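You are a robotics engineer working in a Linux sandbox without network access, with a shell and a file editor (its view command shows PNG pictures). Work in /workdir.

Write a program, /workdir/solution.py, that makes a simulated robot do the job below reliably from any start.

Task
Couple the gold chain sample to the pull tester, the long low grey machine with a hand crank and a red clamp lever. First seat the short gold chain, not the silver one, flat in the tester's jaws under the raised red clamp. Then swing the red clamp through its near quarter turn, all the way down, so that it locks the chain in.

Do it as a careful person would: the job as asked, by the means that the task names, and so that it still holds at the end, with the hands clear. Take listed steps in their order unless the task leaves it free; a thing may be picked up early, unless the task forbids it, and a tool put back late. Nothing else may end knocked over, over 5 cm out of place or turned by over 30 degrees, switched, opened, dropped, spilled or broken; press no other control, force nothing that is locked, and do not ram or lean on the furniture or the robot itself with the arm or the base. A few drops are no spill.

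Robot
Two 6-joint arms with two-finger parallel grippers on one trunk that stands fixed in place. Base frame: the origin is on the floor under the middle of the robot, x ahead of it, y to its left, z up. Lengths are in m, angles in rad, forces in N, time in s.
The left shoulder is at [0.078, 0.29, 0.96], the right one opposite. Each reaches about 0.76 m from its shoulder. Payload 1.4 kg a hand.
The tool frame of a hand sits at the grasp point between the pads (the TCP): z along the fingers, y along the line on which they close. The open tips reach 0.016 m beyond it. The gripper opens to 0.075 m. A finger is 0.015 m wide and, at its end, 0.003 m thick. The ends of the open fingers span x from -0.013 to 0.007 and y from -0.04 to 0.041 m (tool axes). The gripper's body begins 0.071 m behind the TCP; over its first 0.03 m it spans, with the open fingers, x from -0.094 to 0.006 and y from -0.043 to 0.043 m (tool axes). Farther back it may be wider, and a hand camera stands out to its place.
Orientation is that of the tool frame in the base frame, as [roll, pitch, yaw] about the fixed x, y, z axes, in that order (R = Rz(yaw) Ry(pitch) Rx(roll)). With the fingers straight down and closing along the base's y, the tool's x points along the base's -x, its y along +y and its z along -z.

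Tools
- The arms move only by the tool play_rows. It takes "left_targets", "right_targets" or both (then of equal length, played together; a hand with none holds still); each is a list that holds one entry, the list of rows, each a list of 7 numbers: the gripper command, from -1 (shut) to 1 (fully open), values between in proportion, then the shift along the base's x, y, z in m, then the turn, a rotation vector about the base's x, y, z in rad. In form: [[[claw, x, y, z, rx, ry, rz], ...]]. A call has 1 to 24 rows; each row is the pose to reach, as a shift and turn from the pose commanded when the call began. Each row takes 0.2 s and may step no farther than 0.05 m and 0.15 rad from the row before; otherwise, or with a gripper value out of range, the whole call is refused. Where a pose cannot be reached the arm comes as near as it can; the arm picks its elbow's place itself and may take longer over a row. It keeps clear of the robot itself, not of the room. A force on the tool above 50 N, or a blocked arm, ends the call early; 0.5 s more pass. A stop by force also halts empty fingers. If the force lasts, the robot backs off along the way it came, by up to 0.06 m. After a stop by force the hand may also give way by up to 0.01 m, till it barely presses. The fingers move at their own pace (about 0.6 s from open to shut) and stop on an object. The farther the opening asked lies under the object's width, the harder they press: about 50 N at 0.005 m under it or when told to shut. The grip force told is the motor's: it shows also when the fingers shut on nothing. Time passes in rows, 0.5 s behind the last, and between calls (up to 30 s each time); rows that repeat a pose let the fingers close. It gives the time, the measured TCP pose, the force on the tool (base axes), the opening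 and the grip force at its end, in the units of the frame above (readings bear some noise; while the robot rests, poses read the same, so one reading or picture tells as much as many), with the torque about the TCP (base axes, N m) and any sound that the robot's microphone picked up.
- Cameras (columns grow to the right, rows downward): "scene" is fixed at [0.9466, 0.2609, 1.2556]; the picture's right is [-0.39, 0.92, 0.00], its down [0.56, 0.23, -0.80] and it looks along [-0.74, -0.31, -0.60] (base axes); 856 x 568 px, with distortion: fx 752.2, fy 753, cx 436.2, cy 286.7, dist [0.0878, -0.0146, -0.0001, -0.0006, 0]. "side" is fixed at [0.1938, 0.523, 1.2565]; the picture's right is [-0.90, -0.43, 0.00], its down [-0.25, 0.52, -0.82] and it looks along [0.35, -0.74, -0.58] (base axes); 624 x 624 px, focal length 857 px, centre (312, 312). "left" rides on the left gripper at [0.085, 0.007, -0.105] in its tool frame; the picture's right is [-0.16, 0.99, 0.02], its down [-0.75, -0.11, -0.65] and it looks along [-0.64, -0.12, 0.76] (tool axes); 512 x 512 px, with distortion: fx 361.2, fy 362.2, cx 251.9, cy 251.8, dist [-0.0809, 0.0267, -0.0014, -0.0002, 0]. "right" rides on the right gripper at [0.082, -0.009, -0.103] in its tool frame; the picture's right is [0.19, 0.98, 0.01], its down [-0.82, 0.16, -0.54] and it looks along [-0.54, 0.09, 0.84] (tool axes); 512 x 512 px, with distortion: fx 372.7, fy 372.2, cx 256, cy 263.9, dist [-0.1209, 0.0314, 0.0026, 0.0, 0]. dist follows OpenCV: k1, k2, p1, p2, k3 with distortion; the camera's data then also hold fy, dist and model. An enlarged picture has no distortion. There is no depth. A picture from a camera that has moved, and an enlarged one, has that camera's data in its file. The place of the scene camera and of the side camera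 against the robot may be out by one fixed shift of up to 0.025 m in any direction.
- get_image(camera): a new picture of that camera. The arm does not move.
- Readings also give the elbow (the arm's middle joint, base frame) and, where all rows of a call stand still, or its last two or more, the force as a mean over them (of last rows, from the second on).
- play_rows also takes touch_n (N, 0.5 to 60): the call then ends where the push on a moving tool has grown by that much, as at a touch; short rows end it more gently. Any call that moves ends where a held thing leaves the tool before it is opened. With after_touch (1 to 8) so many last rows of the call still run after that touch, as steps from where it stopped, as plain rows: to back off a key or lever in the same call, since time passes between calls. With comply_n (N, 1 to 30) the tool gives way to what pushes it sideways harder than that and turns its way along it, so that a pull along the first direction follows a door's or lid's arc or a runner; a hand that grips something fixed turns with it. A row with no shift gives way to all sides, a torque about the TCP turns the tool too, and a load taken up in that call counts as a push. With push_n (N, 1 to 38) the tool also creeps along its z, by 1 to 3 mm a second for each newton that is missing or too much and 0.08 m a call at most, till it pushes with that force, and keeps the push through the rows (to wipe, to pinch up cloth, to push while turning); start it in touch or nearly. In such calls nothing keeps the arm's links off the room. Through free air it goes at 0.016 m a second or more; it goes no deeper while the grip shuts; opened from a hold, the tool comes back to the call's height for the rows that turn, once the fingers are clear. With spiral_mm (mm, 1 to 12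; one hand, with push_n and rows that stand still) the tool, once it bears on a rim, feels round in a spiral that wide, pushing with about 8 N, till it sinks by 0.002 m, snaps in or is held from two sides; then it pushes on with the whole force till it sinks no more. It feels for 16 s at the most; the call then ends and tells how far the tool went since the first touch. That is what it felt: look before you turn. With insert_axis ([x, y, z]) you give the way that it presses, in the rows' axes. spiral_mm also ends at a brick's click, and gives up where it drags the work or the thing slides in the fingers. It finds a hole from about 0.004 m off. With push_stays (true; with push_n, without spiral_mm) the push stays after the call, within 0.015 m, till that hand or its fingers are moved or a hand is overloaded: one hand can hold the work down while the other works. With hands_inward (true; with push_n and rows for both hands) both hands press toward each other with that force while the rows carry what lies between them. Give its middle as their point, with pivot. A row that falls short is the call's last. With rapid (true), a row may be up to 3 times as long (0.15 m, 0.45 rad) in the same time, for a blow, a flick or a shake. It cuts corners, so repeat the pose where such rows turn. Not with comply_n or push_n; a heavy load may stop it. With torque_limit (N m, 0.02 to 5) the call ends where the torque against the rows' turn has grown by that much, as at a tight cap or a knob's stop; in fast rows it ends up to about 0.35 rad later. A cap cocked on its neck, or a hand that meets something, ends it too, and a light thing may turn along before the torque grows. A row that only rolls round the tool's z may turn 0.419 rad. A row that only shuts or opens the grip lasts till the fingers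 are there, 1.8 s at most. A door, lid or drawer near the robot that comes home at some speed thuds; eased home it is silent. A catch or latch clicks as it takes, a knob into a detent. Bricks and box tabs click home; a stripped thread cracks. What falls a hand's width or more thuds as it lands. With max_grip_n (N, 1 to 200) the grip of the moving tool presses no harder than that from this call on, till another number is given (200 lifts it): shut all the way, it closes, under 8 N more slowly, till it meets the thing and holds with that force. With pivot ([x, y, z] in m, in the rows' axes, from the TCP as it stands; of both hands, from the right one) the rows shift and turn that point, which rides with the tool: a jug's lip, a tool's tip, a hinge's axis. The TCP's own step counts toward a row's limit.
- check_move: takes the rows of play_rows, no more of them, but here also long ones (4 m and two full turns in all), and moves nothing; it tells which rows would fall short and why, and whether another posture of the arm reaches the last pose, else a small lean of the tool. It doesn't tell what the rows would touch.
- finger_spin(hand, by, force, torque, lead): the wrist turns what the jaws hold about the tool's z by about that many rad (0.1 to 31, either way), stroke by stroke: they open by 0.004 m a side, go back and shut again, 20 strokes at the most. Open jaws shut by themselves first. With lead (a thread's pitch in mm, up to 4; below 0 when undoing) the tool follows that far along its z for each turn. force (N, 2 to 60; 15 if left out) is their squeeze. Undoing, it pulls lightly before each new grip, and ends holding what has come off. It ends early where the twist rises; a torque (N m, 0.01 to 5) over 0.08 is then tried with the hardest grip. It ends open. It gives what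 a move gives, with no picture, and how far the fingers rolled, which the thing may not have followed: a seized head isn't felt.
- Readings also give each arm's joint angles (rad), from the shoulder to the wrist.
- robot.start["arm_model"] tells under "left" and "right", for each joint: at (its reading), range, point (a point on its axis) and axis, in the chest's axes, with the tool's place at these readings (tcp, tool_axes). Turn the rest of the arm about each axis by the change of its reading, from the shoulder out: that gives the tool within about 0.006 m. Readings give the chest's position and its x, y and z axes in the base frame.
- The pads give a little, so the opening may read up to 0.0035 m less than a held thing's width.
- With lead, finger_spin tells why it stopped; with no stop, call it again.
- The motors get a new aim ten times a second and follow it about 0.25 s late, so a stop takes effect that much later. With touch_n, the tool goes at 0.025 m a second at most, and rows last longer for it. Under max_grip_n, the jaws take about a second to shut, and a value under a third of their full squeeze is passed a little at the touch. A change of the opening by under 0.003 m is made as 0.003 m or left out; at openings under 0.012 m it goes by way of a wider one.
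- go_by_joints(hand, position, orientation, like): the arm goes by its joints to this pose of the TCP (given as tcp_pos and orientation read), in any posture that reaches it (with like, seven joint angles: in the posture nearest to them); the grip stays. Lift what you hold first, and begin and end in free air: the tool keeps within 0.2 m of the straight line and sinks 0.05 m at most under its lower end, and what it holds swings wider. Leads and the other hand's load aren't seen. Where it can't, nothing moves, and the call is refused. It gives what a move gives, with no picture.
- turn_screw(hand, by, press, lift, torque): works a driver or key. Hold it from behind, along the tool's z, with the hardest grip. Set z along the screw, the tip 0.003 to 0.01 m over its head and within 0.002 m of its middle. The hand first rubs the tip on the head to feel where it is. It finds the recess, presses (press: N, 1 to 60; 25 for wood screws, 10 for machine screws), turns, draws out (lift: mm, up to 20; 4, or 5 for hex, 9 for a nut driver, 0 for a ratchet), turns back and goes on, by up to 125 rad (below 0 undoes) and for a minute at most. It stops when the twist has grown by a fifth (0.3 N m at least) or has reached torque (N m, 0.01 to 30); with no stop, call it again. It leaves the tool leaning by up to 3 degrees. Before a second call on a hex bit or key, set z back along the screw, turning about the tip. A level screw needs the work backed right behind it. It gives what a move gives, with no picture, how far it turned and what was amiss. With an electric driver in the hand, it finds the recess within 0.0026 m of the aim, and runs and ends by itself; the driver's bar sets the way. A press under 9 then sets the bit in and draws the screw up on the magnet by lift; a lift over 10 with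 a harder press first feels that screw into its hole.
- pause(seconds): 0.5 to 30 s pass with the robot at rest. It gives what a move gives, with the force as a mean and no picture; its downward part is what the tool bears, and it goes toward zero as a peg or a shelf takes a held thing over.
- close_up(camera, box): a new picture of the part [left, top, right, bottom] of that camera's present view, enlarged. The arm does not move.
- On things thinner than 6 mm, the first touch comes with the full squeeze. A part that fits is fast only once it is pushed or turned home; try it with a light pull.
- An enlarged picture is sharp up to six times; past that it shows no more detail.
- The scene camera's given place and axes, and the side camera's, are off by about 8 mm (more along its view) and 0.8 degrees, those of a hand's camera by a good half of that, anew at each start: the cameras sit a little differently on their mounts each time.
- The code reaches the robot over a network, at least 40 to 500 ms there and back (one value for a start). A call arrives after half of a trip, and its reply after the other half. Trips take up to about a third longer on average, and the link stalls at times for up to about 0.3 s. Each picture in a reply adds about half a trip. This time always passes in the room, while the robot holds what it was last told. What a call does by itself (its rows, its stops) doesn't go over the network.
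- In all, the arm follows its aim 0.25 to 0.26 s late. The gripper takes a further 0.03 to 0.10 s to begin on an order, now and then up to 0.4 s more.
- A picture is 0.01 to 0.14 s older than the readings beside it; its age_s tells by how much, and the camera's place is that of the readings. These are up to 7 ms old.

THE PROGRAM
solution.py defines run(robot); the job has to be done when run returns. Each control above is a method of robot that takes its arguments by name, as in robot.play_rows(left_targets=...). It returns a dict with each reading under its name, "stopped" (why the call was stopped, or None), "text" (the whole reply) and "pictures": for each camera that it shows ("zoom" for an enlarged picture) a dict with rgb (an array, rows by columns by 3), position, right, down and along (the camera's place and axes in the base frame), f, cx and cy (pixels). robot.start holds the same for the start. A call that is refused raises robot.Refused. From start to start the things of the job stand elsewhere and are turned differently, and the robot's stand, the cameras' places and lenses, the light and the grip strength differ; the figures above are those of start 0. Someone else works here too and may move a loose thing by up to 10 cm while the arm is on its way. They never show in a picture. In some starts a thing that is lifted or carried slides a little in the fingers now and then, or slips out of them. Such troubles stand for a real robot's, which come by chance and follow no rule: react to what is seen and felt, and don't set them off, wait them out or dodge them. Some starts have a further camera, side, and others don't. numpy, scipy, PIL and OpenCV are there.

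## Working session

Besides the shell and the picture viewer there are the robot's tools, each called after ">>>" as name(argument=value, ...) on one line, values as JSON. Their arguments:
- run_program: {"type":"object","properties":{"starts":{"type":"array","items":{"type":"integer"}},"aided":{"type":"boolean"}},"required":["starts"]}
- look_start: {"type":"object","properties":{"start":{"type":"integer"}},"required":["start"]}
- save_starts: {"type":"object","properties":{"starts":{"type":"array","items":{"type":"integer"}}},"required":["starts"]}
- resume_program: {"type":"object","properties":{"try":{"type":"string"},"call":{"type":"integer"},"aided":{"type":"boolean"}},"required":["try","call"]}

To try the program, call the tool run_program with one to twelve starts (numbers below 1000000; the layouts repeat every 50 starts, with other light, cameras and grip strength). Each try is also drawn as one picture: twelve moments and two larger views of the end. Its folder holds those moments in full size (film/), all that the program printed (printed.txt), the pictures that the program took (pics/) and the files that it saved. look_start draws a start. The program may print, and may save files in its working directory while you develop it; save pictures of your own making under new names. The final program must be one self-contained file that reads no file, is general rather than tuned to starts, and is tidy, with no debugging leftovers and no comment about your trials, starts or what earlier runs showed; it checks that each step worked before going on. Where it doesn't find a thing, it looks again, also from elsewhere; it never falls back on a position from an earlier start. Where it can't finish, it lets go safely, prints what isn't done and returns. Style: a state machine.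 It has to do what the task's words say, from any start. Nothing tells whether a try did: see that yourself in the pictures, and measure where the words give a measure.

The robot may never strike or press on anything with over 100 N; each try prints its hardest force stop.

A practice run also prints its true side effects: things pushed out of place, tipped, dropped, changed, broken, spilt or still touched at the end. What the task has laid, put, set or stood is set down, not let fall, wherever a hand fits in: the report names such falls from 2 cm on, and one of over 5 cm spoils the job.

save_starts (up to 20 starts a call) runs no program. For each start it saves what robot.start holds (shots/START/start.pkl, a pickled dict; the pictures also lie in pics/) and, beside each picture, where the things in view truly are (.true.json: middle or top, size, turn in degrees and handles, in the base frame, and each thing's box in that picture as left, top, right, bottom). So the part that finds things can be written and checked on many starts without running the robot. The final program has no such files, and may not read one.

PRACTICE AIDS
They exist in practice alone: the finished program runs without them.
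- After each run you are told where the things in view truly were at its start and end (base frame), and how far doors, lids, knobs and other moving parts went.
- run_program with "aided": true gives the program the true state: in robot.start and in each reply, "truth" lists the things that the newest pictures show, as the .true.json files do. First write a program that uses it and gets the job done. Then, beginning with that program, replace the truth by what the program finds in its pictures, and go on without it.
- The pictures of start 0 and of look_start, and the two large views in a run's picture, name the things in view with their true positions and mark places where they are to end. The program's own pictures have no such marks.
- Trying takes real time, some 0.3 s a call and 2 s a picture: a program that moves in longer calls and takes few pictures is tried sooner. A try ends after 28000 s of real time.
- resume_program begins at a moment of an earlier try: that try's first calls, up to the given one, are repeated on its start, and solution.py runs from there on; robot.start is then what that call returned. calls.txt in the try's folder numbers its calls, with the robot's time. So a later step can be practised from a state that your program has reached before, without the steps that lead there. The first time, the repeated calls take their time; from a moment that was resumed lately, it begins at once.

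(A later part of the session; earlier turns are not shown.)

```bash
cd /workdir && cat src/c_arm.py src/d_scene.py
```

```text
# ---------------------------------------------------------------------------- the arms

FULL_OPENING = 75 * MM
FINGERTIP = np.array([1.0, 0.0, 16.0]) * MM  # tool frame, midway between the tips
DOWNWARD = turned(Y, np.pi)
MOVING_JOINTS = [0, 1, 3, 4, 5, 6]
JOINT_STIFFNESS = np.array([80, 80, 80, 10, 10, 10])  # N m / rad, roughly
# A finger in the tool frame, in mm: z, its thickness there, and x of its slanted edge.
FINGER = np.array([(-58, 24.0, -88), (-50, 24.0, -70), (-30, 15.6, -45), (-20, 11.2, -35),
                   (-10, 7.5, -26), (0, 5.7, -17.5), (13, 3.3, -6), (16, 2.0, -3)]) * MM
FINGER_BACK = 6 * MM  # x of its straight edge


def tilted(angle):
    """The fingers pointing down and, by this angle, ahead."""
    return turned(Y, -angle) @ DOWNWARD


def finger_section(z):
    return np.interp(z, FINGER[:, 0], FINGER[:, 1]), np.interp(z, FINGER[:, 0], FINGER[:, 2])


def both_fingers(points, opening):
    """Points of one finger, measured from its pad, placed on each of the two."""
    points = np.asarray(points) + Y * opening / 2
    return np.array([points, points * [1, -1, 1]])


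def hand_spheres(opening):
    """Centres and radii of spheres that cover the hand, all but the ends of its fingers."""
    faces, slope = [], []
    for z, thick, slant in np.linspace(FINGER[-1], FINGER[0], 11)[2:]:
        faces += [(x, thick - 1 * MM, z) for x in np.linspace(slant, FINGER_BACK, 4)[1:]]
        slope += [(slant, y, z) for y in (3 * MM, thick - 4 * MM)]
    groups = [(both_fingers(faces, opening).reshape(-1, 3), 2),
              (both_fingers(slope, opening).reshape(-1, 3), 5),
              (grid(np.linspace(-86, -2, 6), (-38, 0, 38), (-76, -92)) * MM, 9),
              (grid([-42], [0], (-120, -150)) * MM, 36),
              (grid([-42], [0], (-190, -240)) * MM, 55),
              (grid((20, 45, 70), [0], [-120]) * MM, 12),
              (grid([93], [0], [-117]) * MM, 27)]
    return (np.concatenate([centres for centres, _ in groups]),
            np.concatenate([np.full(len(centres), radius * MM) for centres, radius in groups]))


class Arm:
    """One arm as its motors know it: kinematics, readings, rows and the camera on its hand."""

    def __init__(self, robot, hand):
        self.robot, self.hand = robot, hand
        self.side = 1 if hand == "left" else -1
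        model = robot.start["arm_model"][hand]
        chest = np.array(robot.start["chest position"])
        self.home_joints = np.array(model["at"])[MOVING_JOINTS]
        self.limits = np.array(model["range"])[MOVING_JOINTS].T
        self.points = np.array(model["point"])[MOVING_JOINTS] + chest
        self.axes = unit(np.array(model["axis"])[MOVING_JOINTS])
        self.home = pose(model["tcp"] + chest, turn_of(np.array(model["tool_axes"]).T))
        self.clicks = 0
        self.read(robot.start)
        self.command, self.command_known = self.pose.copy(), True
        self.asked_opening = self.opening
        self.finger_views = []
        self.camera_error = np.zeros(3)
        self.view = self.mount = None

    def read(self, reply):
        turn = Rotation.from_euler("xyz", reply[self.hand + "_orientation"]).as_rotvec()
        self.pose = pose(reply[self.hand + "_tcp_pos"], turn)
        self.joints = np.array(reply[self.hand + "_joint angles"])[MOVING_JOINTS]
        self.opening = reply[self.hand + "_opening"]
        self.force = np.array(reply[self.hand + "_force"])
        self.clicks += any(line.startswith("heard") and "click" in line
                           for line in reply.get("text", "").splitlines())

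    def forward(self, joints):
        """Tool pose at the given joint angles."""
        out = np.eye(4)
        for i, (point, axis) in enumerate(zip(self.points, self.axes)):
            out = out @ pose(point) @ turned(axis, joints[..., i] - self.home_joints[i]) @ pose(-point)
        return out @ self.home

    def solve(self, tool):
        """Joint angles (elbow up) of tool poses, and whether the arm is long enough for them."""
        base, shoulder, elbow, wrist, _, roll = self.points
        roll_axis = self.axes[5]
        knuckle = roll + roll_axis * ((self.points[4] - roll) @ roll_axis)
        upper, fore, link = length(np.diff([shoulder, elbow, wrist, knuckle], axis=0))

        def angles(frame):
            way = carry(frame @ inverse(self.home), knuckle) - base
            heading = np.arctan2(way[..., 1], way[..., 0])
            local = (turned(Z, -heading) @ frame @ DOWNWARD)[..., :3, :3]
            pitch = np.arctan2(local[..., 0, 2], local[..., 2, 2])
            sway = -np.arcsin(np.clip(local[..., 1, 2], -1, 1))
            spin = np.arctan2(local[..., 1, 0], local[..., 1, 1])
            out = length(way[..., :2]) - length((shoulder - base)[:2]) + link * np.sin(pitch)
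            up = way[..., 2] - (shoulder - base)[2] + link * np.cos(pitch)
            cosine = (out ** 2 + up ** 2 - upper ** 2 - fore ** 2) / (2 * upper * fore)
            bend = np.arccos(np.clip(cosine, -1, 1))
            lean = np.arctan2(out, up) - np.arctan2(fore * np.sin(bend), upper + fore * np.cos(bend))
            return np.stack([heading, lean, bend, pitch - lean - bend, sway, spin], -1)

        ahead = np.cross(self.axes[3], wrist - knuckle)
        signs = np.sign([self.axes[0, 2], 1, 1, 1, self.axes[4] @ ahead, -roll_axis @ self.home[:3, 2]])
        wanted = angles(tool)
        return self.home_joints + signs * (wanted - angles(self.home)), wanted[..., 2]

    def strain(self, joints, push):
        """How far the soft joints must be commanded past a posture for the tool to push so."""
        levers = (self.forward(joints + 1e-4 * np.eye(6)) - self.forward(joints))[:, :3, 3] / 1e-4
        return levers @ push / JOINT_STIFFNESS

    def allows(self, joints, bend, spare):
        """Whether postures keep so many rad from the joints' ends and from a straight elbow."""
        within = (joints > self.limits[0] + spare) & (joints < self.limits[1] - spare)
        return within.all(-1) & (bend > 0.15 + 3 * spare)

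    def play(self, poses, opening=None, **options):
        """Command these tool poses, one a row. False if the arm was stopped or fell short."""
        if opening is not None:
            self.asked_opening = opening
        claw = float(np.clip(2 * self.asked_opening / FULL_OPENING - 1, -1, 1))
        for first in range(0, len(poses), 20):
            batch = np.array(poses[first:first + 20])
            rows = [[claw] + row for row in difference(batch, self.command).tolist()]
            reply = self.robot.play_rows(**{self.hand + "_targets": [rows]}, **options)
            self.read(reply)
            if reply["stopped"] or "out of reach" in reply["text"]:
                self.command, self.command_known = self.pose.copy(), False
                return False
            self.command = batch[-1]
        return True

    def renew_command(self):
        """Rows count from the commanded pose, which a stop leaves in doubt: in free air, set it anew."""
        if self.command_known:
            return
        self.command = self.pose.copy()
        with contextlib.suppress(self.robot.Refused):
            self.read(self.robot.go_by_joints(
                hand=self.hand, position=self.command[:3, 3].tolist(), like=np.insert(self.joints, 2, 0).tolist(),
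                orientation=Rotation.from_matrix(self.command[:3, :3]).as_euler("xyz").tolist()))
            self.command_known = True

    def sweep(self, postures, stride, opening=None, **options):
        """Go through these postures, in rows of even length."""
        joints = np.vstack([self.solve(self.command)[0], postures])
        poses = self.forward(joints)
        steps = difference(poses[1:], poses[:-1])
        way = np.r_[0, np.maximum(length(steps[:, :3]) / stride, length(steps[:, 3:]) / 0.1).cumsum()]
        marks = np.linspace(0, way[-1], int(way[-1]) + 2)[1:]
        rows = np.stack([np.interp(marks, way, joint) for joint in joints.T], 1)
        return self.play(self.forward(rows), opening, **options)

    def swing(self, goal, stride=0.04, **options):
        """Go to a pose in the base frame, all joints turning evenly."""
        return self.sweep(np.linspace(*self.solve(np.array([self.command, goal]))[0], 20), stride, **options)

    def set_fingers(self, opening, **options):
        if opening != self.asked_opening:
            self.play([self.command] * 3, opening, **options)

    def adopt(self, picture):
        """A view of this hand's camera, with the camera placed by the fingers that it sees."""
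        view = View(picture)
        view.arm = self
        told = inverse(self.pose) @ view.told
        if self.opening > 0.03 and len(self.finger_views) < 6:
            self.finger_views.append((view, told, self.opening))
            self.locate_camera()
        self.view, self.mount = view, pose(self.camera_error) @ told
        finger = [(x, y, z) for z, thick, slant in FINGER for y in (0, thick) for x in (FINGER_BACK, slant)]
        body = grid((-90, 8), (-55, 55), (-58, -95)) * MM
        for points in [*both_fingers(finger, self.opening), body]:
            corners = view.project(points, self.mount).round().astype(np.int32)
            cv2.fillConvexPoly(view.clear, cv2.convexHull(corners), 0)
        view.clear = cv2.erode(view.clear, np.ones((7, 7), np.uint8))
        return view

    def locate_camera(self):
        """Find the shift of the camera that lays the fingers' outline on their edges."""
        heights = np.linspace(-28, 13, 12) * MM
        thick, slant = finger_section(heights)
        outer = np.c_[np.full(12, FINGER_BACK), thick, heights]
        inner = np.c_[slant, np.zeros(12), heights][7:]
        end = grid([5.5], (0.6, 1.1, 1.6), [16]) * MM
        outward = np.array([Y] * len(outer) + [-Y] * len(inner) + [Z] * len(end))
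        edge = np.concatenate([outer, inner, end])
        shift = np.zeros(3)
        for stride, count in ((1.5 * MM, 11), (0.5 * MM, 4), (0.15 * MM, 4)):
            shifts = shift + grid(*[np.arange(-count, count + 1) * stride] * 3)
            score = 0
            for view, told, opening in self.finger_views:
                image = cv2.GaussianBlur(log_colour(view.rgb.max(2)), (0, 0), max(0.7, stride / MM))
                out, inside = (
                    sample(image, view.project(
                        both_fingers(edge + sign * max(stride, 0.5 * MM) * outward, opening)
                        .reshape(-1, 3) - shifts[:, None], told))
                    for sign in (1, -1))
                score = score + np.tanh(1.5 * (out - inside)).sum(1)
            shift = shifts[score.argmax()]
        self.camera_error = shift


# ---------------------------------------------------------------------------- registration

class Scene:
    """Kalman filter over the tester's place and size and the errors of the arms' readings."""

    # State: the tester's position, heading and two scales; for each arm six joint offsets and
    # an offset of the hand; and the slack that only the newest picture's camera has.
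    ARM = {"left": slice(6, 18), "right": slice(18, 30)}
    SLACK = slice(30, 36)
    TESTER_SPREAD = [0.3, 0.3, 0.3, 10 * DEG, 0.07, 0.08]
    ARM_SPREAD = [0.7 * DEG] * 3 + [2 * DEG, 2 * DEG, 3 * DEG] + [2.5 * MM] * 3 + [0.7 * DEG] * 3
    HAND_SLACK = [1.5 * MM] * 3 + [0.35 * DEG] * 3
    FIXED_SLACK = [20 * MM] * 3 + [1 * DEG] * 3

    def __init__(self):
        self.state = np.zeros(36)
        self.state[4:6] = 1
        self.cover = np.diag(np.square(self.TESTER_SPREAD + 2 * self.ARM_SPREAD + self.HAND_SLACK))
        self.cover[4, 5] = self.cover[5, 4] = 0.7 * self.TESTER_SPREAD[4] * self.TESTER_SPREAD[5]
        self.slack = {hand: np.zeros(6) for hand in self.ARM}
        self.clamp = CLAMP_RAISED
        self.found = False

    @property
    def tester(self):
        return Tester(*self.state[4:6], self.clamp)

    def frame(self, state=None):
        """The tester's frame in the base frame."""
        state = self.state if state is None else state
        return pose(state[..., :3]) @ turned(Z, state[..., 3])

    def hand(self, arm, state=None):
        """Where the tool truly is, in the tester's frame."""
        slack = self.slack[arm.hand] if state is None else state[..., self.SLACK]
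        state = self.state if state is None else state
        errors = state[..., self.ARM[arm.hand]]
        bent = arm.forward(arm.joints + errors[..., :6]) @ inverse(arm.forward(arm.joints))
        offset = errors[..., 6:] + slack
        return inverse(self.frame(state)) @ bent @ arm.pose @ pose(offset[..., :3], offset[..., 3:])

    def joints(self, arm, tool, spare=0.06):
        """Joint readings that truly put the tool at these poses, and whether they can be had."""
        errors = self.state[self.ARM[arm.hand]]
        offset = errors[6:] + self.slack[arm.hand]
        joints, bend = arm.solve(self.frame() @ tool @ inverse(pose(offset[:3], offset[3:])))
        return joints - errors[:6], arm.allows(joints - errors[:6], bend, spare)

    def camera(self, view, state):
        if view.arm:
            return self.hand(view.arm, state) @ view.arm.mount
        slack = state[..., self.SLACK]
        return inverse(self.frame(state)) @ view.told @ pose(slack[..., :3], slack[..., 3:])

    def fit(self, view, prior, guess, reach):
        """Pull the model onto a view's edges: share and number of edges met, state, covariance."""
        prior, state = np.r_[prior[:30], np.zeros(6)], np.r_[guess[:30], np.zeros(6)]
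        cover = np.zeros((36, 36))
        cover[:30, :30] = self.cover[:30, :30]
        cover[30:, 30:] = np.diag(np.square(self.HAND_SLACK if view.arm else self.FIXED_SLACK))
        information = known = inverse(cover)
        for radius in [r for r in (45, 30, 20, 14, 9, 6, 4, 3, 3) if r <= reach] + [0]:
            view.pose = self.camera(view, state)
            outline = Tester(*state[4:6], self.clamp).outline(view)
            if outline is None or np.abs(state[4:6] - 1).max() > 0.3:
                return 0.0, 0, prior, cover
            if not radius:
                met = edges_met(view, outline)
                return met.mean(), met.sum(), state, inverse(information)
            offset, weight = find_edges(view, outline, radius)
            for softness in (2, 3, 5):
                trials = state + np.vstack([np.zeros(36), 1e-5 * np.eye(36)])
                points = (trials[:, 4, None, None] * outline["per_wide"]
                          + trials[:, 5, None, None] * outline["per_tall"])
                moved = view.project(points, self.camera(view, trials)) - outline["pixels"]
                misses = (moved * outline["normals"]).sum(2) - offset
                slopes = (misses[1:] - misses[0]) / 1e-5
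                spread = max(1.0, radius / softness)
                trust = weight / (1 + (misses[0] / spread) ** 2) ** 2 / (2.5 * spread) ** 2
                information = known + (slopes * trust) @ slopes.T
                state -= np.linalg.solve(information,
                                         slopes @ (trust * misses[0]) + known @ (state - prior))

    def accept(self, view, fits, least_share, least_count):
        """Take over the best of some fits, if it is good enough, and place the view by it."""
        share, count, state, cover = max(fits, key=lambda fit: fit[0] * fit[1])
        view.locked = share >= least_share and count >= least_count
        if view.locked:
            self.state, self.cover = state, cover
        else:
            self.state[self.SLACK] = 0
        if view.arm:
            self.slack[view.arm.hand] = self.state[self.SLACK].copy()
        view.pose = self.camera(view, self.state)
        return view.locked

    def place(self, view):
        self.found |= self.register(view) if self.found else self.discover(view)

    def register(self, view):
        """Place a view against the tester, whose place is roughly known."""
        doubt = np.sqrt(self.cover[4, 4])  # a larger tester farther off looks the same
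        sizes = (0, -0.6, 0.6, -1.2, 1.2, -1.8, 1.8) if doubt > 0.03 else [0]
        fits = []
        for reach, size in grid((14, 30, 45, 6), sizes):
            fits.append(self.fit(view, self.state, self.state + size * self.cover[4] / doubt, reach))
            if fits[-1][0] > 0.8:
                break
        return self.accept(view, fits, 0.6, 50)

    def discover(self, view):
        """Look for the tester in a view with no idea of its place, beginning at its blue gauge."""
        fits = []
        for pixel, size in gauge_sightings(view):
            sight = np.r_[(pixel - view.centre) / view.focal, 1] * view.focal[0] / size
            for heading, gauge_size in grid(np.array([0, -9, 9, -20, 20]) * DEG, (0.096, 0.085, 0.108)):
                guess = self.state.copy()
                display = carry(turned(Z, heading), np.reshape(FIXED_PARTS["display"][:6], (3, 2)).mean(1) * MM)
                guess[:4] = [*(carry(view.told, sight * gauge_size) - display), heading]
                fits.append(self.fit(view, guess, guess, max(14, 0.4 * size)))
                if fits[-1][0] > 0.75 and fits[-1][1] > 150:
                    return self.accept(view, fits[-1:], 0.75, 150)
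        return bool(fits) and self.accept(view, fits, 0.65, 120)

    def read_clamp(self, view):
        """Find the clamp's angle in a registered view. False if it does not show."""
        def agreement(angle):
            outline = Tester(*self.state[4:6], angle).outline(view)
            if outline is None:
                return 0
            met = edges_met(view, outline)[outline["part"] >= len(FIXED_PARTS)]
            return met.sum() / (len(met) + 10)

        angle = max(np.arange(0, 91, 1.5) * DEG, key=agreement)
        if not view.locked or agreement(angle) < 0.45:
            return False
        self.clamp = angle
        return True
```

```bash
cd /workdir && cat src/e_chain.py; cat dev/trace.py; cat dev/s.sh dev/d.sh
```

```text
# ---------------------------------------------------------------------------- finding the chain

def disc(size):
    return cv2.getStructuringElement(cv2.MORPH_ELLIPSE, (size, size))


def offset_grid(half_width, half_height):
    """Offsets from the middle of a patch of pixels, as column + 1j * row."""
    return np.add.outer(1j * np.arange(-half_height, half_height + 1), np.arange(-half_width, half_width + 1))


def chain_zones(offsets):
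    """Soft masks of a chain's body and of a rim round it, at offsets (mm along + 1j * across)."""
    half_length, half_width = CHAIN_SIZE[:2] / MM / 2
    past_end = np.maximum(np.abs(offsets.real) - half_length + half_width, 0)
    beyond = np.hypot(past_end, offsets.imag) - half_width
    body = np.clip(0.5 - beyond / 2, 0, 1)
    return body, (1 - body) * np.clip(7 - beyond, 0, 1)


class TopView:
    """A view redrawn as from straight above a plane, at one pixel to a mm of the chain."""

    def __init__(self, view, tester, plane, reach):
        self.plane, self.pixel = plane, MM * tester.scale[0]
        self.middle = (np.broadcast_to(reach, 2) / self.pixel / 4).round().astype(int) * 4
        columns, rows = np.meshgrid(*[np.arange(-half, half) for half in self.middle])
        self.points = carry(plane, np.dstack([columns, rows, 0 * rows]) * self.pixel)
        pixels = view.project(self.points)
        coarse, eye = self.points[2::4, 2::4], view.pose[:3, 3]
        free = tester.cast(eye, coarse.reshape(-1, 3)).min(0).reshape(coarse.shape[:2]) > 1
        detail = view.focal[0] * MM * ((eye - coarse) @ plane[:3, 2]) / length(eye - coarse) ** 2
        self.seen = view.shows(pixels) * np.kron(free & (detail > 0.3), np.ones((4, 4), np.float32))
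        self.colour = cv2.GaussianBlur(sample(log_colour(view.rgb), pixels), (0, 0), 0.7)
        self.warmth = self.colour[..., 0] - self.colour[..., 2]

        # Texture is the contrast of details no wider than a link; plain faces and edges have none.
        layers, hidden = np.dstack([self.colour[..., 0], self.warmth]), 9 * (1 - self.seen[..., None])
        closed = cv2.erode(cv2.dilate(layers - hidden, disc(11)), disc(11))
        opened = cv2.dilate(cv2.erode(layers + hidden, disc(11)), disc(11))
        self.texture = ((closed - opened) * np.float32([1, 0.7])).max(2) * self.seen
        self.rings = self.ring_likeness()

    def ring_likeness(self):
        """How well the edges round each pixel run along a link's ring about it, from -1 to 1."""
        down, right = np.gradient(self.colour, axis=(0, 1))
        tensor = np.dstack([part.mean(2) for part in (right ** 2, down ** 2, 2 * right * down)])
        upright, level, slanted = np.moveaxis(cv2.GaussianBlur(tensor, (0, 0), 0.8), 2, 0)
        weight = self.seen / (upright + level + 1e-4)
        offsets = offset_grid(9, 9)
        ring = np.exp(-0.5 * ((np.abs(offsets) - LINK_RADIUS / MM) / 1.5) ** 2)
        ring = ring / ring.sum() * np.exp(2j * np.angle(offsets))
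        return (cv2.filter2D((upright - level) * weight, -1, ring.real)
                + cv2.filter2D(slanted * weight, -1, ring.imag))

    def bars(self, count=8):
        """Middles (column + 1j * row) and headings of warm, textured bars of a chain's size."""
        warm = (self.warmth > 0.3) & (self.colour[..., 0] > self.colour[..., 1] - 0.15)
        busy = self.texture ** 2 / (self.texture ** 2 + 0.15 ** 2) * cv2.dilate(warm * self.seen, disc(9))
        small = cv2.resize(np.dstack([busy, self.seen]), None, fx=0.5, fy=0.5, interpolation=cv2.INTER_AREA)
        offsets, headings = 2 * offset_grid(24, 24), np.arange(0, 180, 10) * DEG
        scores = []
        for heading in headings:
            body, rim = (cv2.filter2D(small, -1, zone / zone.sum(), borderType=cv2.BORDER_CONSTANT)
                         for zone in chain_zones(offsets * np.exp(-1j * heading)))
            scores.append(body[..., 0] - 1.2 * rim[..., 0] / np.maximum(rim[..., 1], 0.2))
        best = np.max(scores, 0)
        for _ in range(count):
            _, score, _, (column, row) = cv2.minMaxLoc(best)
            if score < 0.1:
                return
            heading = headings[np.argmax([layer[row, column] for layer in scores])]
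            yield 2 * column + 2j * row, heading
            cv2.ellipse(best, (column, row), (35, 12), heading / DEG, 0, 360, 0, -1)

    def gold_chains(self, least_shown):
        found = [Sighting(self, middle, heading) for middle, heading in self.bars()]
        return [bar for bar in found if bar.shown >= least_shown and bar.is_chain and bar.is_gold]

    def bare_spots(self, radius):
        """Points of the plane, 2 cm apart, with nothing but plain bench within a radius."""
        plain = (self.seen > 0) & (self.texture < 0.15)
        hue = self.colour[..., 0] - self.colour[..., 1]
        warm = plain & (self.warmth > 0.3) & (hue > -0.15)
        bare = cv2.morphologyEx(np.uint8(warm), cv2.MORPH_CLOSE, disc(7))
        room = cv2.distanceTransform(np.pad(bare, 1), cv2.DIST_L2, 3)[1:-1, 1:-1] * self.pixel
        return self.points[::20, ::20][room[::20, ::20] > radius]


class Sighting:
    """A bar of a top view, fitted closely and tested for links and colour."""

    OFFSETS = offset_grid(48, 13)
    BODY, RIM = chain_zones(OFFSETS)
    CORE = (np.abs(OFFSETS.imag) <= 4) & (np.abs(OFFSETS.real) <= 38)
    LINKS = np.arange(-3, 4) * LINK_PITCH / MM

    def __init__(self, top, middle, heading):
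        body = self.OFFSETS[1::2, ::2][self.BODY[1::2, ::2] > 0.5]
        for stride in (2.0, 0.7, 0.3):
            level = max(0.02, np.percentile(self.probe(top.texture, middle, heading, self.OFFSETS[self.CORE]), 60))
            votes = np.clip(top.texture / level - 0.35, -0.25, 0.25) * top.seen
            along, across, turn = grid(range(-8, 9), range(-2, 3), range(-3, 4)).T * stride
            middles, headings = middle + (along + 1j * across) * np.exp(1j * heading), heading + 1.5 * DEG * turn
            merits = (self.probe(votes, middles, headings, body).mean(1)
                      + self.probe(top.rings, middles, headings, self.LINKS).mean(1))
            middle, heading, self.merit = middles[merits.argmax()], headings[merits.argmax()], merits.max()
        spot = (np.array([middle.real, middle.imag]) - top.middle) * top.pixel
        self.pose = top.plane @ pose([*spot, 0], heading * Z)

        texture, seen, red, warmth = (self.probe(image, middle, heading, self.OFFSETS)[0]
                                      for image in (top.texture, top.seen, top.colour[..., 0], top.warmth))
        core, rim = self.CORE & (seen > 0.9), (self.RIM > 0.9) & (seen > 0.9)
        self.shown = core.sum() / self.CORE.sum() * rim.any()
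        if not self.shown:
            return
        rings, count = (self.probe(image, middle, heading, self.LINKS).sum() for image in (top.rings, top.seen))
        rings /= max(count, 3)
        clutter = np.minimum(texture[rim] / level, 1).mean()
        rhythm = max(self.link_contrast(layer, core) for layer in (red, warmth)) / level
        filled = (texture[core] > 0.3 * level).mean()
        linked = rings > 0.36 or (rings > 0.18 and rhythm > max(0.2, clutter + 0.03))
        self.is_chain = level > 0.08 and filled > 0.8 and linked
        ground = np.median(warmth[rim])
        links = max(np.percentile(warmth[core], (25, 75)), key=lambda tint: abs(tint - ground))
        self.is_gold = links > max(0.3, 0.38 * ground)

    @staticmethod
    def probe(image, middles, headings, offsets):
        """Values of a top view at offsets (along + 1j * across) from each of some bars."""
        spots = np.reshape(middles, (-1, 1)) + np.outer(np.exp(1j * headings), offsets)
        values = sample(np.float32(image), np.dstack([spots.real, spots.imag]), cv2.BORDER_CONSTANT)
        return values.reshape((-1,) + offsets.shape)

    @staticmethod
    def link_contrast(layer, core):
        """How much more a strip differs from itself half a link on than a whole link on."""
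        pitch = round(LINK_PITCH / MM)
        pairs = core[:, pitch:] & core[:, :-pitch]
        half, whole = ((np.roll(layer, -lag, 1) - layer)[:, :-pitch][pairs] ** 2 for lag in (pitch // 2, pitch))
        return np.sqrt(max((half - whole).sum(), 0) / max(pairs.sum(), 1))
_V=[]; _S=[]; MAXFAIL=3; RESUME=None
class Quit(Exception): pass
def run(robot):
    robot=Rec(robot); now=robot.start
    if RESUME: robot.start=dict(pickle.load(open(f'/workdir/runs/{RESUME[0]}/log.pkl','rb'))[0][2],pictures={}); robot.log[0]=('start',{},robot.start)
    job=Job(robot); aided='truth' in now
    if RESUME:
        S=[s for s in pickle.load(open(f'/workdir/runs/{RESUME[0]}/states.pkl','rb')) if s['call']==RESUME[1]][-1]
        job.scene.__dict__.update(S['scene']); job.arm=job.arms[S['arm']]; job.chain,job.tilts,job.seated=S['chain'],S['tilts'],S['seated']
        if S['plan']: job.plan=Plan(*S['plan']); job.plan=job.plan._replace(arm=job.arms[job.plan.arm])
        for h,a in job.arms.items(): a.__dict__.update(S['arms'][h]); a.finger_views=[0]*9; a.read(now)
        Job.find_tester=lambda j: getattr(j,RESUME[2] if len(RESUME)>2 else S['next'])
    if aided:
        try: t=true_tester(truth(robot.start)); TF=pose(t[:3],[0,0,t[3]])
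        except KeyError: aided=False
    def P(c): return 'None' if c is None else '(%.1f %.1f %.1f %.0f)'%(*c[:3,3]*1e3,np.arctan2(c[1,0],c[0,0])/DEG%180)
    def true_now():
        if not aided: return ''
        c=truth(robot.last).get('chain test length')
        return 'TRUE '+P(inverse(TF)@pose(c['centre'],[0,0,c['yaw']*DEG]))+' h%.0f'%((c['foot_top_z'][1]-c['foot_top_z'][0])*1e3) if c else ''
    def silver():
        c=truth(robot.last).get('silver') if aided else None
        return carry(inverse(TF),c['centre']) if c else None
    def wrap(cls,n,show):
        f=getattr(cls,n)
        def g(self,*a,**k):
            try: r=f(self,*a,**k)
            except Exception as e:
                if cls is Job and show is state and not isinstance(e,Quit): dbg('XX',n,repr(e),state(self,a,None))
                raise
            m=show(self,a,r)
            if m is not None: dbg(('' if show is state else '   ')+n,m)
            return r
        g.__name__=n; setattr(cls,n,g)
    def state(j,a,r):
        _S.append(pickle.loads(pickle.dumps(dict(call=len(robot.log)-1,next=getattr(r,'__name__',None),scene=j.scene.__dict__,arm=j.arm.hand,chain=j.chain,tilts=j.tilts,seated=j.seated,plan=j.plan and tuple(j.plan._replace(arm=j.plan.arm.hand)),
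            arms={h:{k:getattr(a,k) for k in 'command asked_opening camera_error mount load fixes'.split()} for h,a in j.arms.items()}))))
        A=j.arm; return 't%.0f c%d %s tip%s op%.1f chain%s %s'%(robot.last['time'],len(robot.log),A.hand[0],carry(A.tool,FINGERTIP)*1e3,A.opening*1e3,P(j.chain if A.load is None else A.tool@A.load),true_now())
    for n in STATES: wrap(Job,n,state)
    def spot(j,a,r):
        d=dict(a[0].__dict__); d['arm']=None; _V.append(dict(view=d,args=a[1:],state=j.scene.state.copy(),clamp=j.scene.clamp,result=j.chain if r else None,true=true_now(),silver=silver()))
        return 'v%d lock%d %s'%(len(_V)-1,a[0].locked,P(j.chain if r else None))
    wrap(Job,'spot_chain',spot)
    def gauge(j,a,r):
        d=dict(j.arm.view.__dict__); d['arm']=None; _V.append(dict(view=d,plane=j.arm.tool@j.arm.load,state=j.scene.state.copy(),clamp=j.scene.clamp,true=true_now()))
        return 'v%d lock%d slid %.1f %s %s'%(len(_V)-1,j.arm.view.locked,(j.plan.hold@j.arm.load)[0,3]*1e3,P(j.arm.tool@j.arm.load),true_now())
    wrap(Job,'gauge_load',gauge)
    def plan(j,a,r):
        p=j.plan
        if r and r.__name__=='reach_chain': return 'DRAG '*p.shoved+'plan %s %.2f pitch %d off %d roll %d -> %d at %s'%(p.arm.hand[0],p.cost,round(np.arcsin(p.hold[0,2])/DEG),round(carry(p.hold,FINGERTIP)[0]*1e3),round(np.arcsin(p.source[2,1])/DEG),round(np.arcsin(p.target[2,1])/DEG),P(p.target))
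    wrap(Job,'judge_chain',plan)
    wrap(Pilot,'touch_down',lambda A,a,r:'%s F%s strain %.1f %s'%(difference(A.tool,a[0])*U6,A.force,(A.pose[2,3]-A.command[2,3])*1e3,true_now()))
    wrap(Scene,'read_clamp',lambda s,a,r:'%s lock%d %.1f'%(r,a[0].locked,s.clamp/DEG))
    sw=[]
    def ds(j,push):
        c=aided and truth(robot.last).get('pull tester clamp'); ta=c['now'] if c else -99
        h=carry(inverse(j.arm.tool),j.scene.tester.handle(ta*DEG))*1e3
        sw.append('%.0fN:%.0f/%.0f(%.0f,%.0f)%s'%(push,j.scene.tester.clamp_angle(carry(j.arm.tool,HANDLE_IN_TOOL))/DEG,ta,h[0],h[2],'*'*j.arm.clicks) if c else '%.0fN:%.0f%s'%(push,j.scene.clamp/DEG,'*'*j.arm.clicks))
    wrap(Pilot,'glide',lambda A,a,r:ds(job,length(a[1])) if len(a)>1 else None)
    wrap(Pilot,'slide',lambda A,a,r:'%s F%s strain %s %s'%(difference(A.tool,a[0])*U6,A.force,(A.pose[:3,3]-A.command[:3,3])*1e3,true_now()))
    wrap(Job,'swing_clamp',lambda j,a,r:str(j.tilts/DEG))
    def rec(j,a,r):
        if j.visits[j.recover]>=MAXFAIL: raise Quit()
    wrap(Job,'recover',rec)
    def pl(A,a,r): robot.log[-1][2]['cmd']=A.command.copy(); robot.log[-1][2]['aim']=a[0][-1]
    wrap(Arm,'play',pl)
    try: job.run()
    except Quit: pass
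    except Exception: dbg(traceback.format_exc()); raise
    finally:
        pickle.dump(_V,open('views.pkl','wb')); pickle.dump(_S,open('states.pkl','wb'))
        pickle.dump([(n,k,{a:b for a,b in r.items() if a!='pictures'}) for n,k,r in robot.log],open('log.pkl','wb'))
        dbg('SWING',*sw); dbg('heard',[(i,l) for i,(n,k,r) in enumerate(robot.log) for l in r.get('text','').split('\n') if l.startswith('heard')])
STATES='find_tester find_chain reach_chain shove_chain pick_chain carry_chain lay_chain check_chain reach_handle swing_clamp check_clamp recover finish'.split()
# compact summary of a batch
for d in /workdir/runs/$1_*; do echo "== ${d##*/}"; grep -E "^XX|!!|judge_chain|^check_chain|SWING|Error" $d/dbg.txt | sed -E 's/tip\[[^]]*\] //; s/\([-0-9]+,[-0-9]+\)//g; s/judge_chain //' | cut -c1-${2:-200} | head -${3:-14}; done
# usage: d.sh run from to
grep -v 'spot_chain.*None' /workdir/runs/$1/dbg.txt | sed -n "${2:-1},${3:-40}p" | cut -c1-${4:-230}
```

>>> run_program(starts=[27,28,29,30,31,32,33,34,35,36,37,38], aided=true)

```text
start 27: the program ran to its end; ended at 119 s after 66 calls; force stops 0; side effects: none; picture: runs/026_start27/film.png
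truly, at the start (base frame, m): chain test length middle [0.364, 0.024, 0.668], turned -42.0 degrees; pull tester jaws top [0.526, -0.04, 0.709], turned -87.0 degrees; pull tester clamp middle [0.554, -0.038, 0.775], turned to 80.0 degrees (shut 0.0, open 80.0); pull tester power switch middle [0.533, 0.04, 0.754], turned to -0.0 degrees (shut 0.0, open 24.0); chain test length middle [0.398, 0.271, 0.668], turned -87.0 degrees; pull tester crank middle [0.541, -0.237, 0.717], turned to 0.0 degrees (shut 0.0, open 360.0); magnifying glass middle [0.57, 0.318, 0.674], turned -11.0 degrees
truly, at the end (base frame, m): chain test length middle [0.529, -0.041, 0.711], turned -86.0 degrees; pull tester jaws top [0.526, -0.04, 0.709], turned -87.0 degrees; pull tester clamp middle [0.508, -0.041, 0.726], turned to 0.2 degrees (shut 0.0, open 80.0); nickel tester power switch middle [0.446, 0.57, 0.753], turned to -0.0 degrees (shut 0.0, open 24.0)
truly, parts that move: pull tester clamp turns from 0 (shut) to 80 (open) degrees: 80 at the start, 0.2 to 80 on the way, 0.2 at the end; pull tester power switch turns from 0 (shut) to 24 (open) degrees: -0 at the start, -0 to -0 on the way, -0 at the end; pull tester crank turns from 0 (shut) to 360 (open) degrees: 0 at the start, 0 to 0 on the way, 0 at the end; nickel tester power switch turns from 0 (shut) to 24 (open) degrees: -0 at the start, -0 to -0 on the way, -0 at the end
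Done: the gold chain lies in the jaws and the red clamp is down on it.

start 28: the program ran to its end; ended at 94 s after 62 calls; force stops 0; side effects: none; picture: runs/026_start28/film.png
truly, at the start (base frame, m): chain test length middle [0.414, -0.024, 0.725], turned 148.0 degrees; pull tester jaws top [0.587, -0.107, 0.769], turned -92.0 degrees; pull tester clamp middle [0.619, -0.108, 0.844], turned to 80.0 degrees (shut 0.0, open 80.0); pull tester crank middle [0.584, -0.331, 0.778], turned to 0.0 degrees (shut 0.0, open 360.0); pull tester power switch middle [0.603, -0.017, 0.819], turned to -0.0 degrees (shut 0.0, open 24.0); chain test length middle [0.462, 0.258, 0.725], turned -92.0 degrees
truly, at the end (base frame, m): chain test length middle [0.587, -0.106, 0.772], turned 89.0 degrees; pull tester jaws top [0.587, -0.107, 0.769], turned -92.0 degrees; pull tester clamp middle [0.567, -0.106, 0.788], turned to 0.2 degrees (shut 0.0, open 80.0)
truly, parts that move: pull tester clamp turns from 0 (shut) to 80 (open) degrees: 80 at the start, 0.2 to 80 on the way, 0.2 at the end; pull tester crank turns from 0 (shut) to 360 (open) degrees: 0 at the start, 0 to 0 on the way, 0 at the end; pull tester power switch turns from 0 (shut) to 24 (open) degrees: -0 at the start, -0 to -0 on the way, -0 at the end
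Done: the gold chain lies in the jaws and the red clamp is down on it.

start 29: the program ran to its end; ended at 109 s after 62 calls; force stops 0; side effects: none; picture: runs/026_start29/film.png
truly, at the start (base frame, m): chain test length middle [0.448, -0.011, 0.636], turned -66.0 degrees; pull tester jaws top [0.56, -0.118, 0.677], turned -96.0 degrees; pull tester clamp middle [0.589, -0.121, 0.745], turned to 80.0 degrees (shut 0.0, open 80.0); pull tester power switch middle [0.582, -0.038, 0.723], turned to -0.0 degrees (shut 0.0, open 24.0); chain test length middle [0.477, 0.201, 0.636], turned -96.0 degrees; pull tester crank middle [0.54, -0.321, 0.686], turned to 0.0 degrees (shut 0.0, open 360.0)
truly, at the end (base frame, m): chain test length middle [0.562, -0.117, 0.68], turned -97.0 degrees; pull tester jaws top [0.56, -0.118, 0.677], turned -96.0 degrees; pull tester clamp middle [0.542, -0.115, 0.695], turned to 0.2 degrees (shut 0.0, open 80.0)
truly, parts that move: pull tester clamp turns from 0 (shut) to 80 (open) degrees: 80 at the start, 0.2 to 80 on the way, 0.2 at the end; pull tester power switch turns from 0 (shut) to 24 (open) degrees: -0 at the start, -0 to -0 on the way, -0 at the end; pull tester crank turns from 0 (shut) to 360 (open) degrees: 0 at the start, 0 to 0 on the way, 0 at the end
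Done: the gold chain lies in the jaws and the red clamp is down on it.

start 30: the program ran to its end; ended at 135 s after 74 calls; force stops 0; side effects: none; picture: runs/026_start30/film.png
truly, at the start (base frame, m): chain test length middle [0.289, 0.179, 0.785], turned -18.0 degrees; pull tester jaws top [0.47, -0.196, 0.832], turned -94.0 degrees; pull tester clamp middle [0.502, -0.198, 0.909], turned to 80.0 degrees (shut 0.0, open 80.0); chain test length middle [0.382, 0.407, 0.785], turned -94.0 degrees; pull tester crank middle [0.456, -0.42, 0.843], turned to 0.0 degrees (shut 0.0, open 360.0); magnifying glass middle [0.56, 0.284, 0.791], turned -71.0 degrees; pull tester power switch middle [0.49, -0.108, 0.886], turned to -0.0 degrees (shut 0.0, open 24.0); green pass tub middle [0.374, -0.666, 0.806], turned -52.0 degrees; nickel tester middle [0.622, 0.638, 0.85], turned -94.0 degrees; nickel tester lid middle [0.665, 0.635, 0.972], turned to -0.0 degrees (shut 0.0, open 85.0); bead hank middle [0.729, -0.406, 0.825], turned -2.0 degrees; bead hank middle [0.746, -0.255, 0.825], turned -14.0 degrees
truly, at the end (base frame, m): chain test length middle [0.474, -0.197, 0.836], turned -94.0 degrees; pull tester jaws top [0.47, -0.196, 0.832], turned -94.0 degrees; pull tester clamp middle [0.45, -0.194, 0.853], turned to 0.2 degrees (shut 0.0, open 80.0); pull tester crank middle [0.456, -0.42, 0.843], turned to 0.0 degrees (shut 0.0, open 360.0); chain test length middle [0.382, 0.407, 0.785], turned -94.0 degrees; green pass tub middle [0.374, -0.666, 0.806], turned -52.0 degrees; pull tester power switch middle [0.49, -0.108, 0.886], turned to -0.0 degrees (shut 0.0, open 24.0)
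truly, parts that move: pull tester clamp turns from 0 (shut) to 80 (open) degrees: 80 at the start, 0.1 to 80 on the way, 0.2 at the end; pull tester crank turns from 0 (shut) to 360 (open) degrees: 0 at the start, 0 to 0 on the way, 0 at the end; pull tester power switch turns from 0 (shut) to 24 (open) degrees: -0 at the start, -0 to -0 on the way, -0 at the end; nickel tester lid turns from 0 (shut) to 85 (open) degrees: -0 at the start, -0 to -0 on the way, -0 at the end
Done: the gold chain lies in the jaws and the red clamp is down on it.

start 31: the program ran to its end; ended at 158 s after 80 calls; force stops 0; side effects: none; picture: runs/026_start31/film.png
truly, at the start (base frame, m): chain test length middle [0.459, -0.158, 0.793], turned 103.0 degrees; pull tester jaws top [0.59, -0.067, 0.842], turned -96.0 degrees; pull tester clamp middle [0.622, -0.071, 0.918], turned to 80.0 degrees (shut 0.0, open 80.0); chain test length middle [0.491, 0.194, 0.793], turned -96.0 degrees; pull tester crank middle [0.571, -0.289, 0.854], turned to 0.0 degrees (shut 0.0, open 360.0); green pass tub middle [0.435, -0.508, 0.815], turned -88.0 degrees; magnifying glass middle [0.646, 0.38, 0.799], turned -75.0 degrees; pull tester power switch middle [0.612, 0.02, 0.897], turned to -0.0 degrees (shut 0.0, open 24.0); bead hank middle [0.795, -0.429, 0.834], turned -11.0 degrees; red reject tub middle [0.411, -0.734, 0.815], turned -98.0 degrees; open parts bin middle [0.803, -0.43, 0.828], turned -99.0 degrees; bead hank middle [0.838, -0.282, 0.834], turned -4.0 degrees; bead hank middle [0.816, -0.433, 0.807], turned -8.0 degrees
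truly, at the end (base frame, m): chain test length middle [0.592, -0.07, 0.845], turned 86.0 degrees; pull tester jaws top [0.59, -0.067, 0.842], turned -96.0 degrees; pull tester clamp middle [0.57, -0.065, 0.863], turned to 0.3 degrees (shut 0.0, open 80.0); green pass tub middle [0.435, -0.508, 0.815], turned -88.0 degrees; pull tester crank middle [0.571, -0.289, 0.854], turned to 0.0 degrees (shut 0.0, open 360.0); chain test length middle [0.491, 0.194, 0.793], turned -96.0 degrees
truly, parts that move: pull tester clamp turns from 0 (shut) to 80 (open) degrees: 80 at the start, 0.2 to 80 on the way, 0.3 at the end; pull tester crank turns from 0 (shut) to 360 (open) degrees: 0 at the start, 0 to 0 on the way, 0 at the end; pull tester power switch turns from 0 (shut) to 24 (open) degrees: -0 at the start, -0 to -0 on the way, -0 at the end
Done: the gold chain lies in the jaws and the red clamp is down on it.

start 32: the program ran to its end; ended at 121 s after 77 calls; force stops 0; side effects: none; picture: runs/026_start32/film.png
truly, at the start (base frame, m): chain test length middle [0.487, 0.306, 0.753], turned 13.0 degrees; pull tester jaws top [0.604, -0.058, 0.799], turned -92.0 degrees; pull tester clamp middle [0.635, -0.059, 0.874], turned to 80.0 degrees (shut 0.0, open 80.0); chain test length middle [0.493, 0.612, 0.753], turned -92.0 degrees; pull tester power switch middle [0.62, 0.03, 0.852], turned to -0.0 degrees (shut 0.0, open 24.0); nickel tester power switch middle [0.599, 0.697, 0.847], turned to -0.0 degrees (shut 0.0, open 24.0)
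truly, at the end (base frame, m): chain test length middle [0.606, -0.058, 0.802], turned -94.0 degrees; pull tester jaws top [0.604, -0.058, 0.799], turned -92.0 degrees; pull tester clamp middle [0.583, -0.057, 0.819], turned to 0.2 degrees (shut 0.0, open 80.0); green pass tub middle [0.463, -0.483, 0.775], turned -86.0 degrees; pull tester crank middle [0.598, -0.278, 0.81], turned to 0.0 degrees (shut 0.0, open 360.0)
truly, parts that move: pull tester clamp turns from 0 (shut) to 80 (open) degrees: 80 at the start, 0.1 to 80 on the way, 0.2 at the end; pull tester power switch turns from 0 (shut) to 24 (open) degrees: -0 at the start, -0 to -0 on the way, -0 at the end; nickel tester power switch turns from 0 (shut) to 24 (open) degrees: -0 at the start, -0 to -0 on the way, -0 at the end; pull tester crank turns from 0 (shut) to 360 (open) degrees: 0 at the start, 0 to 0 on the way, 0 at the end
Done: the gold chain lies in the jaws and the red clamp is down on it.

start 33: the program ran to its end; ended at 92 s after 61 calls; force stops 0; side effects: none; picture: runs/026_start33/film.png
truly, at the start (base frame, m): chain test length middle [0.476, -0.026, 0.836], turned -179.0 degrees; pull tester jaws top [0.621, -0.026, 0.886], turned -84.0 degrees; pull tester clamp middle [0.653, -0.022, 0.964], turned to 80.0 degrees (shut 0.0, open 80.0); chain test length middle [0.435, 0.362, 0.836], turned -84.0 degrees; magnifying glass middle [0.615, 0.411, 0.843], turned -67.0 degrees; pull tester crank middle [0.649, -0.251, 0.899], turned to 0.0 degrees (shut 0.0, open 360.0); pull tester power switch middle [0.624, 0.065, 0.943], turned to -0.0 degrees (shut 0.0, open 24.0); green pass tub middle [0.604, -0.566, 0.861], turned -89.0 degrees
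truly, at the end (base frame, m): chain test length middle [0.621, -0.028, 0.89], turned -81.0 degrees; pull tester jaws top [0.621, -0.026, 0.886], turned -84.0 degrees; pull tester clamp middle [0.6, -0.028, 0.908], turned to 0.2 degrees (shut 0.0, open 80.0); chain test length middle [0.435, 0.362, 0.836], turned -84.0 degrees; magnifying glass middle [0.615, 0.411, 0.843], turned -67.0 degrees; pull tester crank middle [0.649, -0.251, 0.899], turned to 0.0 degrees (shut 0.0, open 360.0); green pass tub middle [0.604, -0.566, 0.861], turned -89.0 degrees; nickel tester power switch middle [0.501, 0.737, 0.933], turned to -0.0 degrees (shut 0.0, open 24.0)
truly, parts that move: pull tester clamp turns from 0 (shut) to 80 (open) degrees: 80 at the start, 0.2 to 80 on the way, 0.2 at the end; pull tester crank turns from 0 (shut) to 360 (open) degrees: 0 at the start, 0 to 0 on the way, 0 at the end; pull tester power switch turns from 0 (shut) to 24 (open) degrees: -0 at the start, -0 to -0 on the way, -0 at the end; nickel tester power switch turns from 0 (shut) to 24 (open) degrees: -0 at the start, -0 to -0 on the way, -0 at the end
Done: the gold chain lies in the jaws and the red clamp is down on it.

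start 34: the program ran to its end; ended at 100 s after 71 calls; force stops 0; side effects: none; picture: runs/026_start34/film.png
truly, at the start (base frame, m): chain test length middle [0.47, 0.177, 0.75], turned 28.0 degrees; pull tester jaws top [0.602, -0.124, 0.796], turned -95.0 degrees; pull tester clamp middle [0.631, -0.127, 0.866], turned to 80.0 degrees (shut 0.0, open 80.0); chain test length middle [0.512, 0.363, 0.75], turned -95.0 degrees; pull tester power switch middle [0.62, -0.044, 0.848], turned to -0.0 degrees (shut 0.0, open 24.0); nickel tester power switch middle [0.618, 0.508, 0.837], turned to -0.0 degrees (shut 0.0, open 24.0); nickel tester test button middle [0.626, 0.555, 0.84], slid to -0.0 (shut 0.0, open 0.004)
truly, at the end (base frame, m): chain test length middle [0.605, -0.122, 0.799], turned -93.0 degrees; pull tester jaws top [0.602, -0.124, 0.796], turned -95.0 degrees; pull tester clamp middle [0.583, -0.123, 0.816], turned to 0.2 degrees (shut 0.0, open 80.0); green pass tub middle [0.478, -0.526, 0.771], turned -73.0 degrees; pull tester crank middle [0.588, -0.328, 0.808], turned to 0.0 degrees (shut 0.0, open 360.0); chain test length middle [0.512, 0.363, 0.75], turned -95.0 degrees; nickel tester power switch middle [0.618, 0.508, 0.837], turned to -0.0 degrees (shut 0.0, open 24.0)
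truly, parts that move: pull tester clamp turns from 0 (shut) to 80 (open) degrees: 80 at the start, 0.1 to 80 on the way, 0.2 at the end; pull tester power switch turns from 0 (shut) to 24 (open) degrees: -0 at the start, -0 to -0 on the way, -0 at the end; nickel tester power switch turns from 0 (shut) to 24 (open) degrees: -0 at the start, -0 to -0 on the way, -0 at the end; nickel tester test button slides from 0 (shut) to 4 (open) mm: -0 at the start, -0 to -0 on the way, -0 at the end; pull tester crank turns from 0 (shut) to 360 (open) degrees: 0 at the start, 0 to 0 on the way, 0 at the end
Done: the gold chain lies in the jaws and the red clamp is down on it.

start 35: the program ran to its end; ended at 98 s after 72 calls; force stops 0; side effects: none; picture: runs/026_start35/film.png
truly, at the start (base frame, m): chain test length middle [0.375, -0.194, 0.753], turned -141.0 degrees; pull tester jaws top [0.61, -0.048, 0.8], turned -93.0 degrees; pull tester clamp middle [0.642, -0.05, 0.877], turned to 80.0 degrees (shut 0.0, open 80.0); pull tester crank middle [0.6, -0.278, 0.811], turned to 0.0 degrees (shut 0.0, open 360.0); chain test length middle [0.483, 0.257, 0.753], turned -93.0 degrees; pull tester power switch middle [0.628, 0.042, 0.854], turned to -0.0 degrees (shut 0.0, open 24.0)
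truly, at the end (base frame, m): chain test length middle [0.612, -0.049, 0.803], turned -94.0 degrees; pull tester jaws top [0.61, -0.048, 0.8], turned -93.0 degrees; pull tester clamp middle [0.589, -0.047, 0.821], turned to 0.2 degrees (shut 0.0, open 80.0); pull tester crank middle [0.6, -0.278, 0.811], turned to 0.0 degrees (shut 0.0, open 360.0); chain test length middle [0.483, 0.257, 0.753], turned -93.0 degrees; green pass tub middle [0.528, -0.557, 0.776], turned -145.0 degrees
truly, parts that move: pull tester clamp turns from 0 (shut) to 80 (open) degrees: 80 at the start, 0.1 to 80 on the way, 0.2 at the end; pull tester crank turns from 0 (shut) to 360 (open) degrees: 0 at the start, 0 to 0 on the way, 0 at the end; pull tester power switch turns from 0 (shut) to 24 (open) degrees: -0 at the start, -0 to -0 on the way, -0 at the end
Done: the gold chain lies in the jaws and the red clamp is down on it.

start 36: the program ran to its end; ended at 113 s after 70 calls; force stops 0; side effects: none; picture: runs/026_start36/film.png
truly, at the start (base frame, m): chain test length middle [0.324, 0.42, 0.739], turned -30.0 degrees; pull tester jaws top [0.522, 0.065, 0.784], turned -84.0 degrees; pull tester clamp middle [0.551, 0.068, 0.853], turned to 80.0 degrees (shut 0.0, open 80.0); pull tester power switch middle [0.526, 0.146, 0.835], turned to -0.0 degrees (shut 0.0, open 24.0); pull tester crank middle [0.546, -0.133, 0.795], turned to 0.0 degrees (shut 0.0, open 360.0); chain test length middle [0.358, 0.546, 0.739], turned -84.0 degrees; magnifying glass middle [0.523, 0.475, 0.745], turned 4.0 degrees; green pass tub middle [0.503, -0.319, 0.76], turned -120.0 degrees
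truly, at the end (base frame, m): chain test length middle [0.522, 0.065, 0.787], turned -84.0 degrees; pull tester jaws top [0.522, 0.065, 0.784], turned -84.0 degrees; pull tester clamp middle [0.504, 0.064, 0.803], turned to 0.2 degrees (shut 0.0, open 80.0); chain test length middle [0.358, 0.546, 0.739], turned -84.0 degrees; green pass tub middle [0.503, -0.319, 0.76], turned -120.0 degrees; pull tester power switch middle [0.526, 0.146, 0.835], turned to -0.0 degrees (shut 0.0, open 24.0)
truly, parts that move: pull tester clamp turns from 0 (shut) to 80 (open) degrees: 80 at the start, 0.1 to 80 on the way, 0.2 at the end; pull tester power switch turns from 0 (shut) to 24 (open) degrees: -0 at the start, -0 to -0 on the way, -0 at the end; pull tester crank turns from 0 (shut) to 360 (open) degrees: 0 at the start, 0 to 0 on the way, 0 at the end; nickel tester power switch turns from 0 (shut) to 24 (open) degrees: -0 at the start, -0 to -0 on the way, -0 at the end; nickel tester lid turns from 0 (shut) to 85 (open) degrees: -0 at the start, -0 to -0 on the way, -0 at the end
Done: the gold chain lies in the jaws and the red clamp is down on it.

start 37: the program ran to its end; ended at 101 s after 70 calls; force stops 0; side effects: none; picture: runs/026_start37/film.png
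truly, at the start (base frame, m): chain test length middle [0.4, -0.094, 0.708], turned -120.0 degrees; pull tester jaws top [0.594, -0.11, 0.753], turned -94.0 degrees; pull tester clamp middle [0.622, -0.112, 0.821], turned to 80.0 degrees (shut 0.0, open 80.0); pull tester crank middle [0.585, -0.307, 0.765], turned to 0.0 degrees (shut 0.0, open 360.0); pull tester power switch middle [0.61, -0.033, 0.804], turned to -0.0 degrees (shut 0.0, open 24.0); chain test length middle [0.483, 0.148, 0.708], turned -94.0 degrees; green pass tub middle [0.494, -0.452, 0.731], turned -140.0 degrees
truly, at the end (base frame, m): chain test length middle [0.595, -0.11, 0.756], turned -93.0 degrees; pull tester jaws top [0.594, -0.11, 0.753], turned -94.0 degrees; pull tester clamp middle [0.576, -0.109, 0.773], turned to 0.2 degrees (shut 0.0, open 80.0)
truly, parts that move: pull tester clamp turns from 0 (shut) to 80 (open) degrees: 80 at the start, 0.2 to 80 on the way, 0.2 at the end; pull tester crank turns from 0 (shut) to 360 (open) degrees: 0 at the start, 0 to 0 on the way, 0 at the end; pull tester power switch turns from 0 (shut) to 24 (open) degrees: -0 at the start, -0 to -0 on the way, -0 at the end
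Done: the gold chain lies in the jaws and the red clamp is down on it.

start 38: the program ran to its end; ended at 105 s after 69 calls; force stops 0; side effects: none; picture: runs/026_start38/film.png
truly, at the start (base frame, m): chain test length middle [0.437, -0.065, 0.675], turned -127.0 degrees; pull tester jaws top [0.584, -0.12, 0.717], turned -97.0 degrees; pull tester clamp middle [0.613, -0.124, 0.785], turned to 80.0 degrees (shut 0.0, open 80.0); chain test length middle [0.487, 0.088, 0.675], turned -97.0 degrees; pull tester power switch middle [0.606, -0.041, 0.764], turned to -0.0 degrees (shut 0.0, open 24.0); pull tester crank middle [0.562, -0.323, 0.726], turned to 0.0 degrees (shut 0.0, open 360.0); green pass tub middle [0.422, -0.516, 0.695], turned -90.0 degrees
truly, at the end (base frame, m): chain test length middle [0.583, -0.119, 0.719], turned -97.0 degrees; pull tester jaws top [0.584, -0.12, 0.717], turned -97.0 degrees; pull tester clamp middle [0.565, -0.118, 0.735], turned to 0.1 degrees (shut 0.0, open 80.0)
truly, parts that move: pull tester clamp turns from 0 (shut) to 80 (open) degrees: 80 at the start, 0 to 80 on the way, 0.1 at the end; pull tester power switch turns from 0 (shut) to 24 (open) degrees: -0 at the start, -0 to -0 on the way, -0 at the end; pull tester crank turns from 0 (shut) to 360 (open) degrees: 0 at the start, 0 to 0 on the way, 0 at the end
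Done: the gold chain lies in the jaws and the red clamp is down on it.
```

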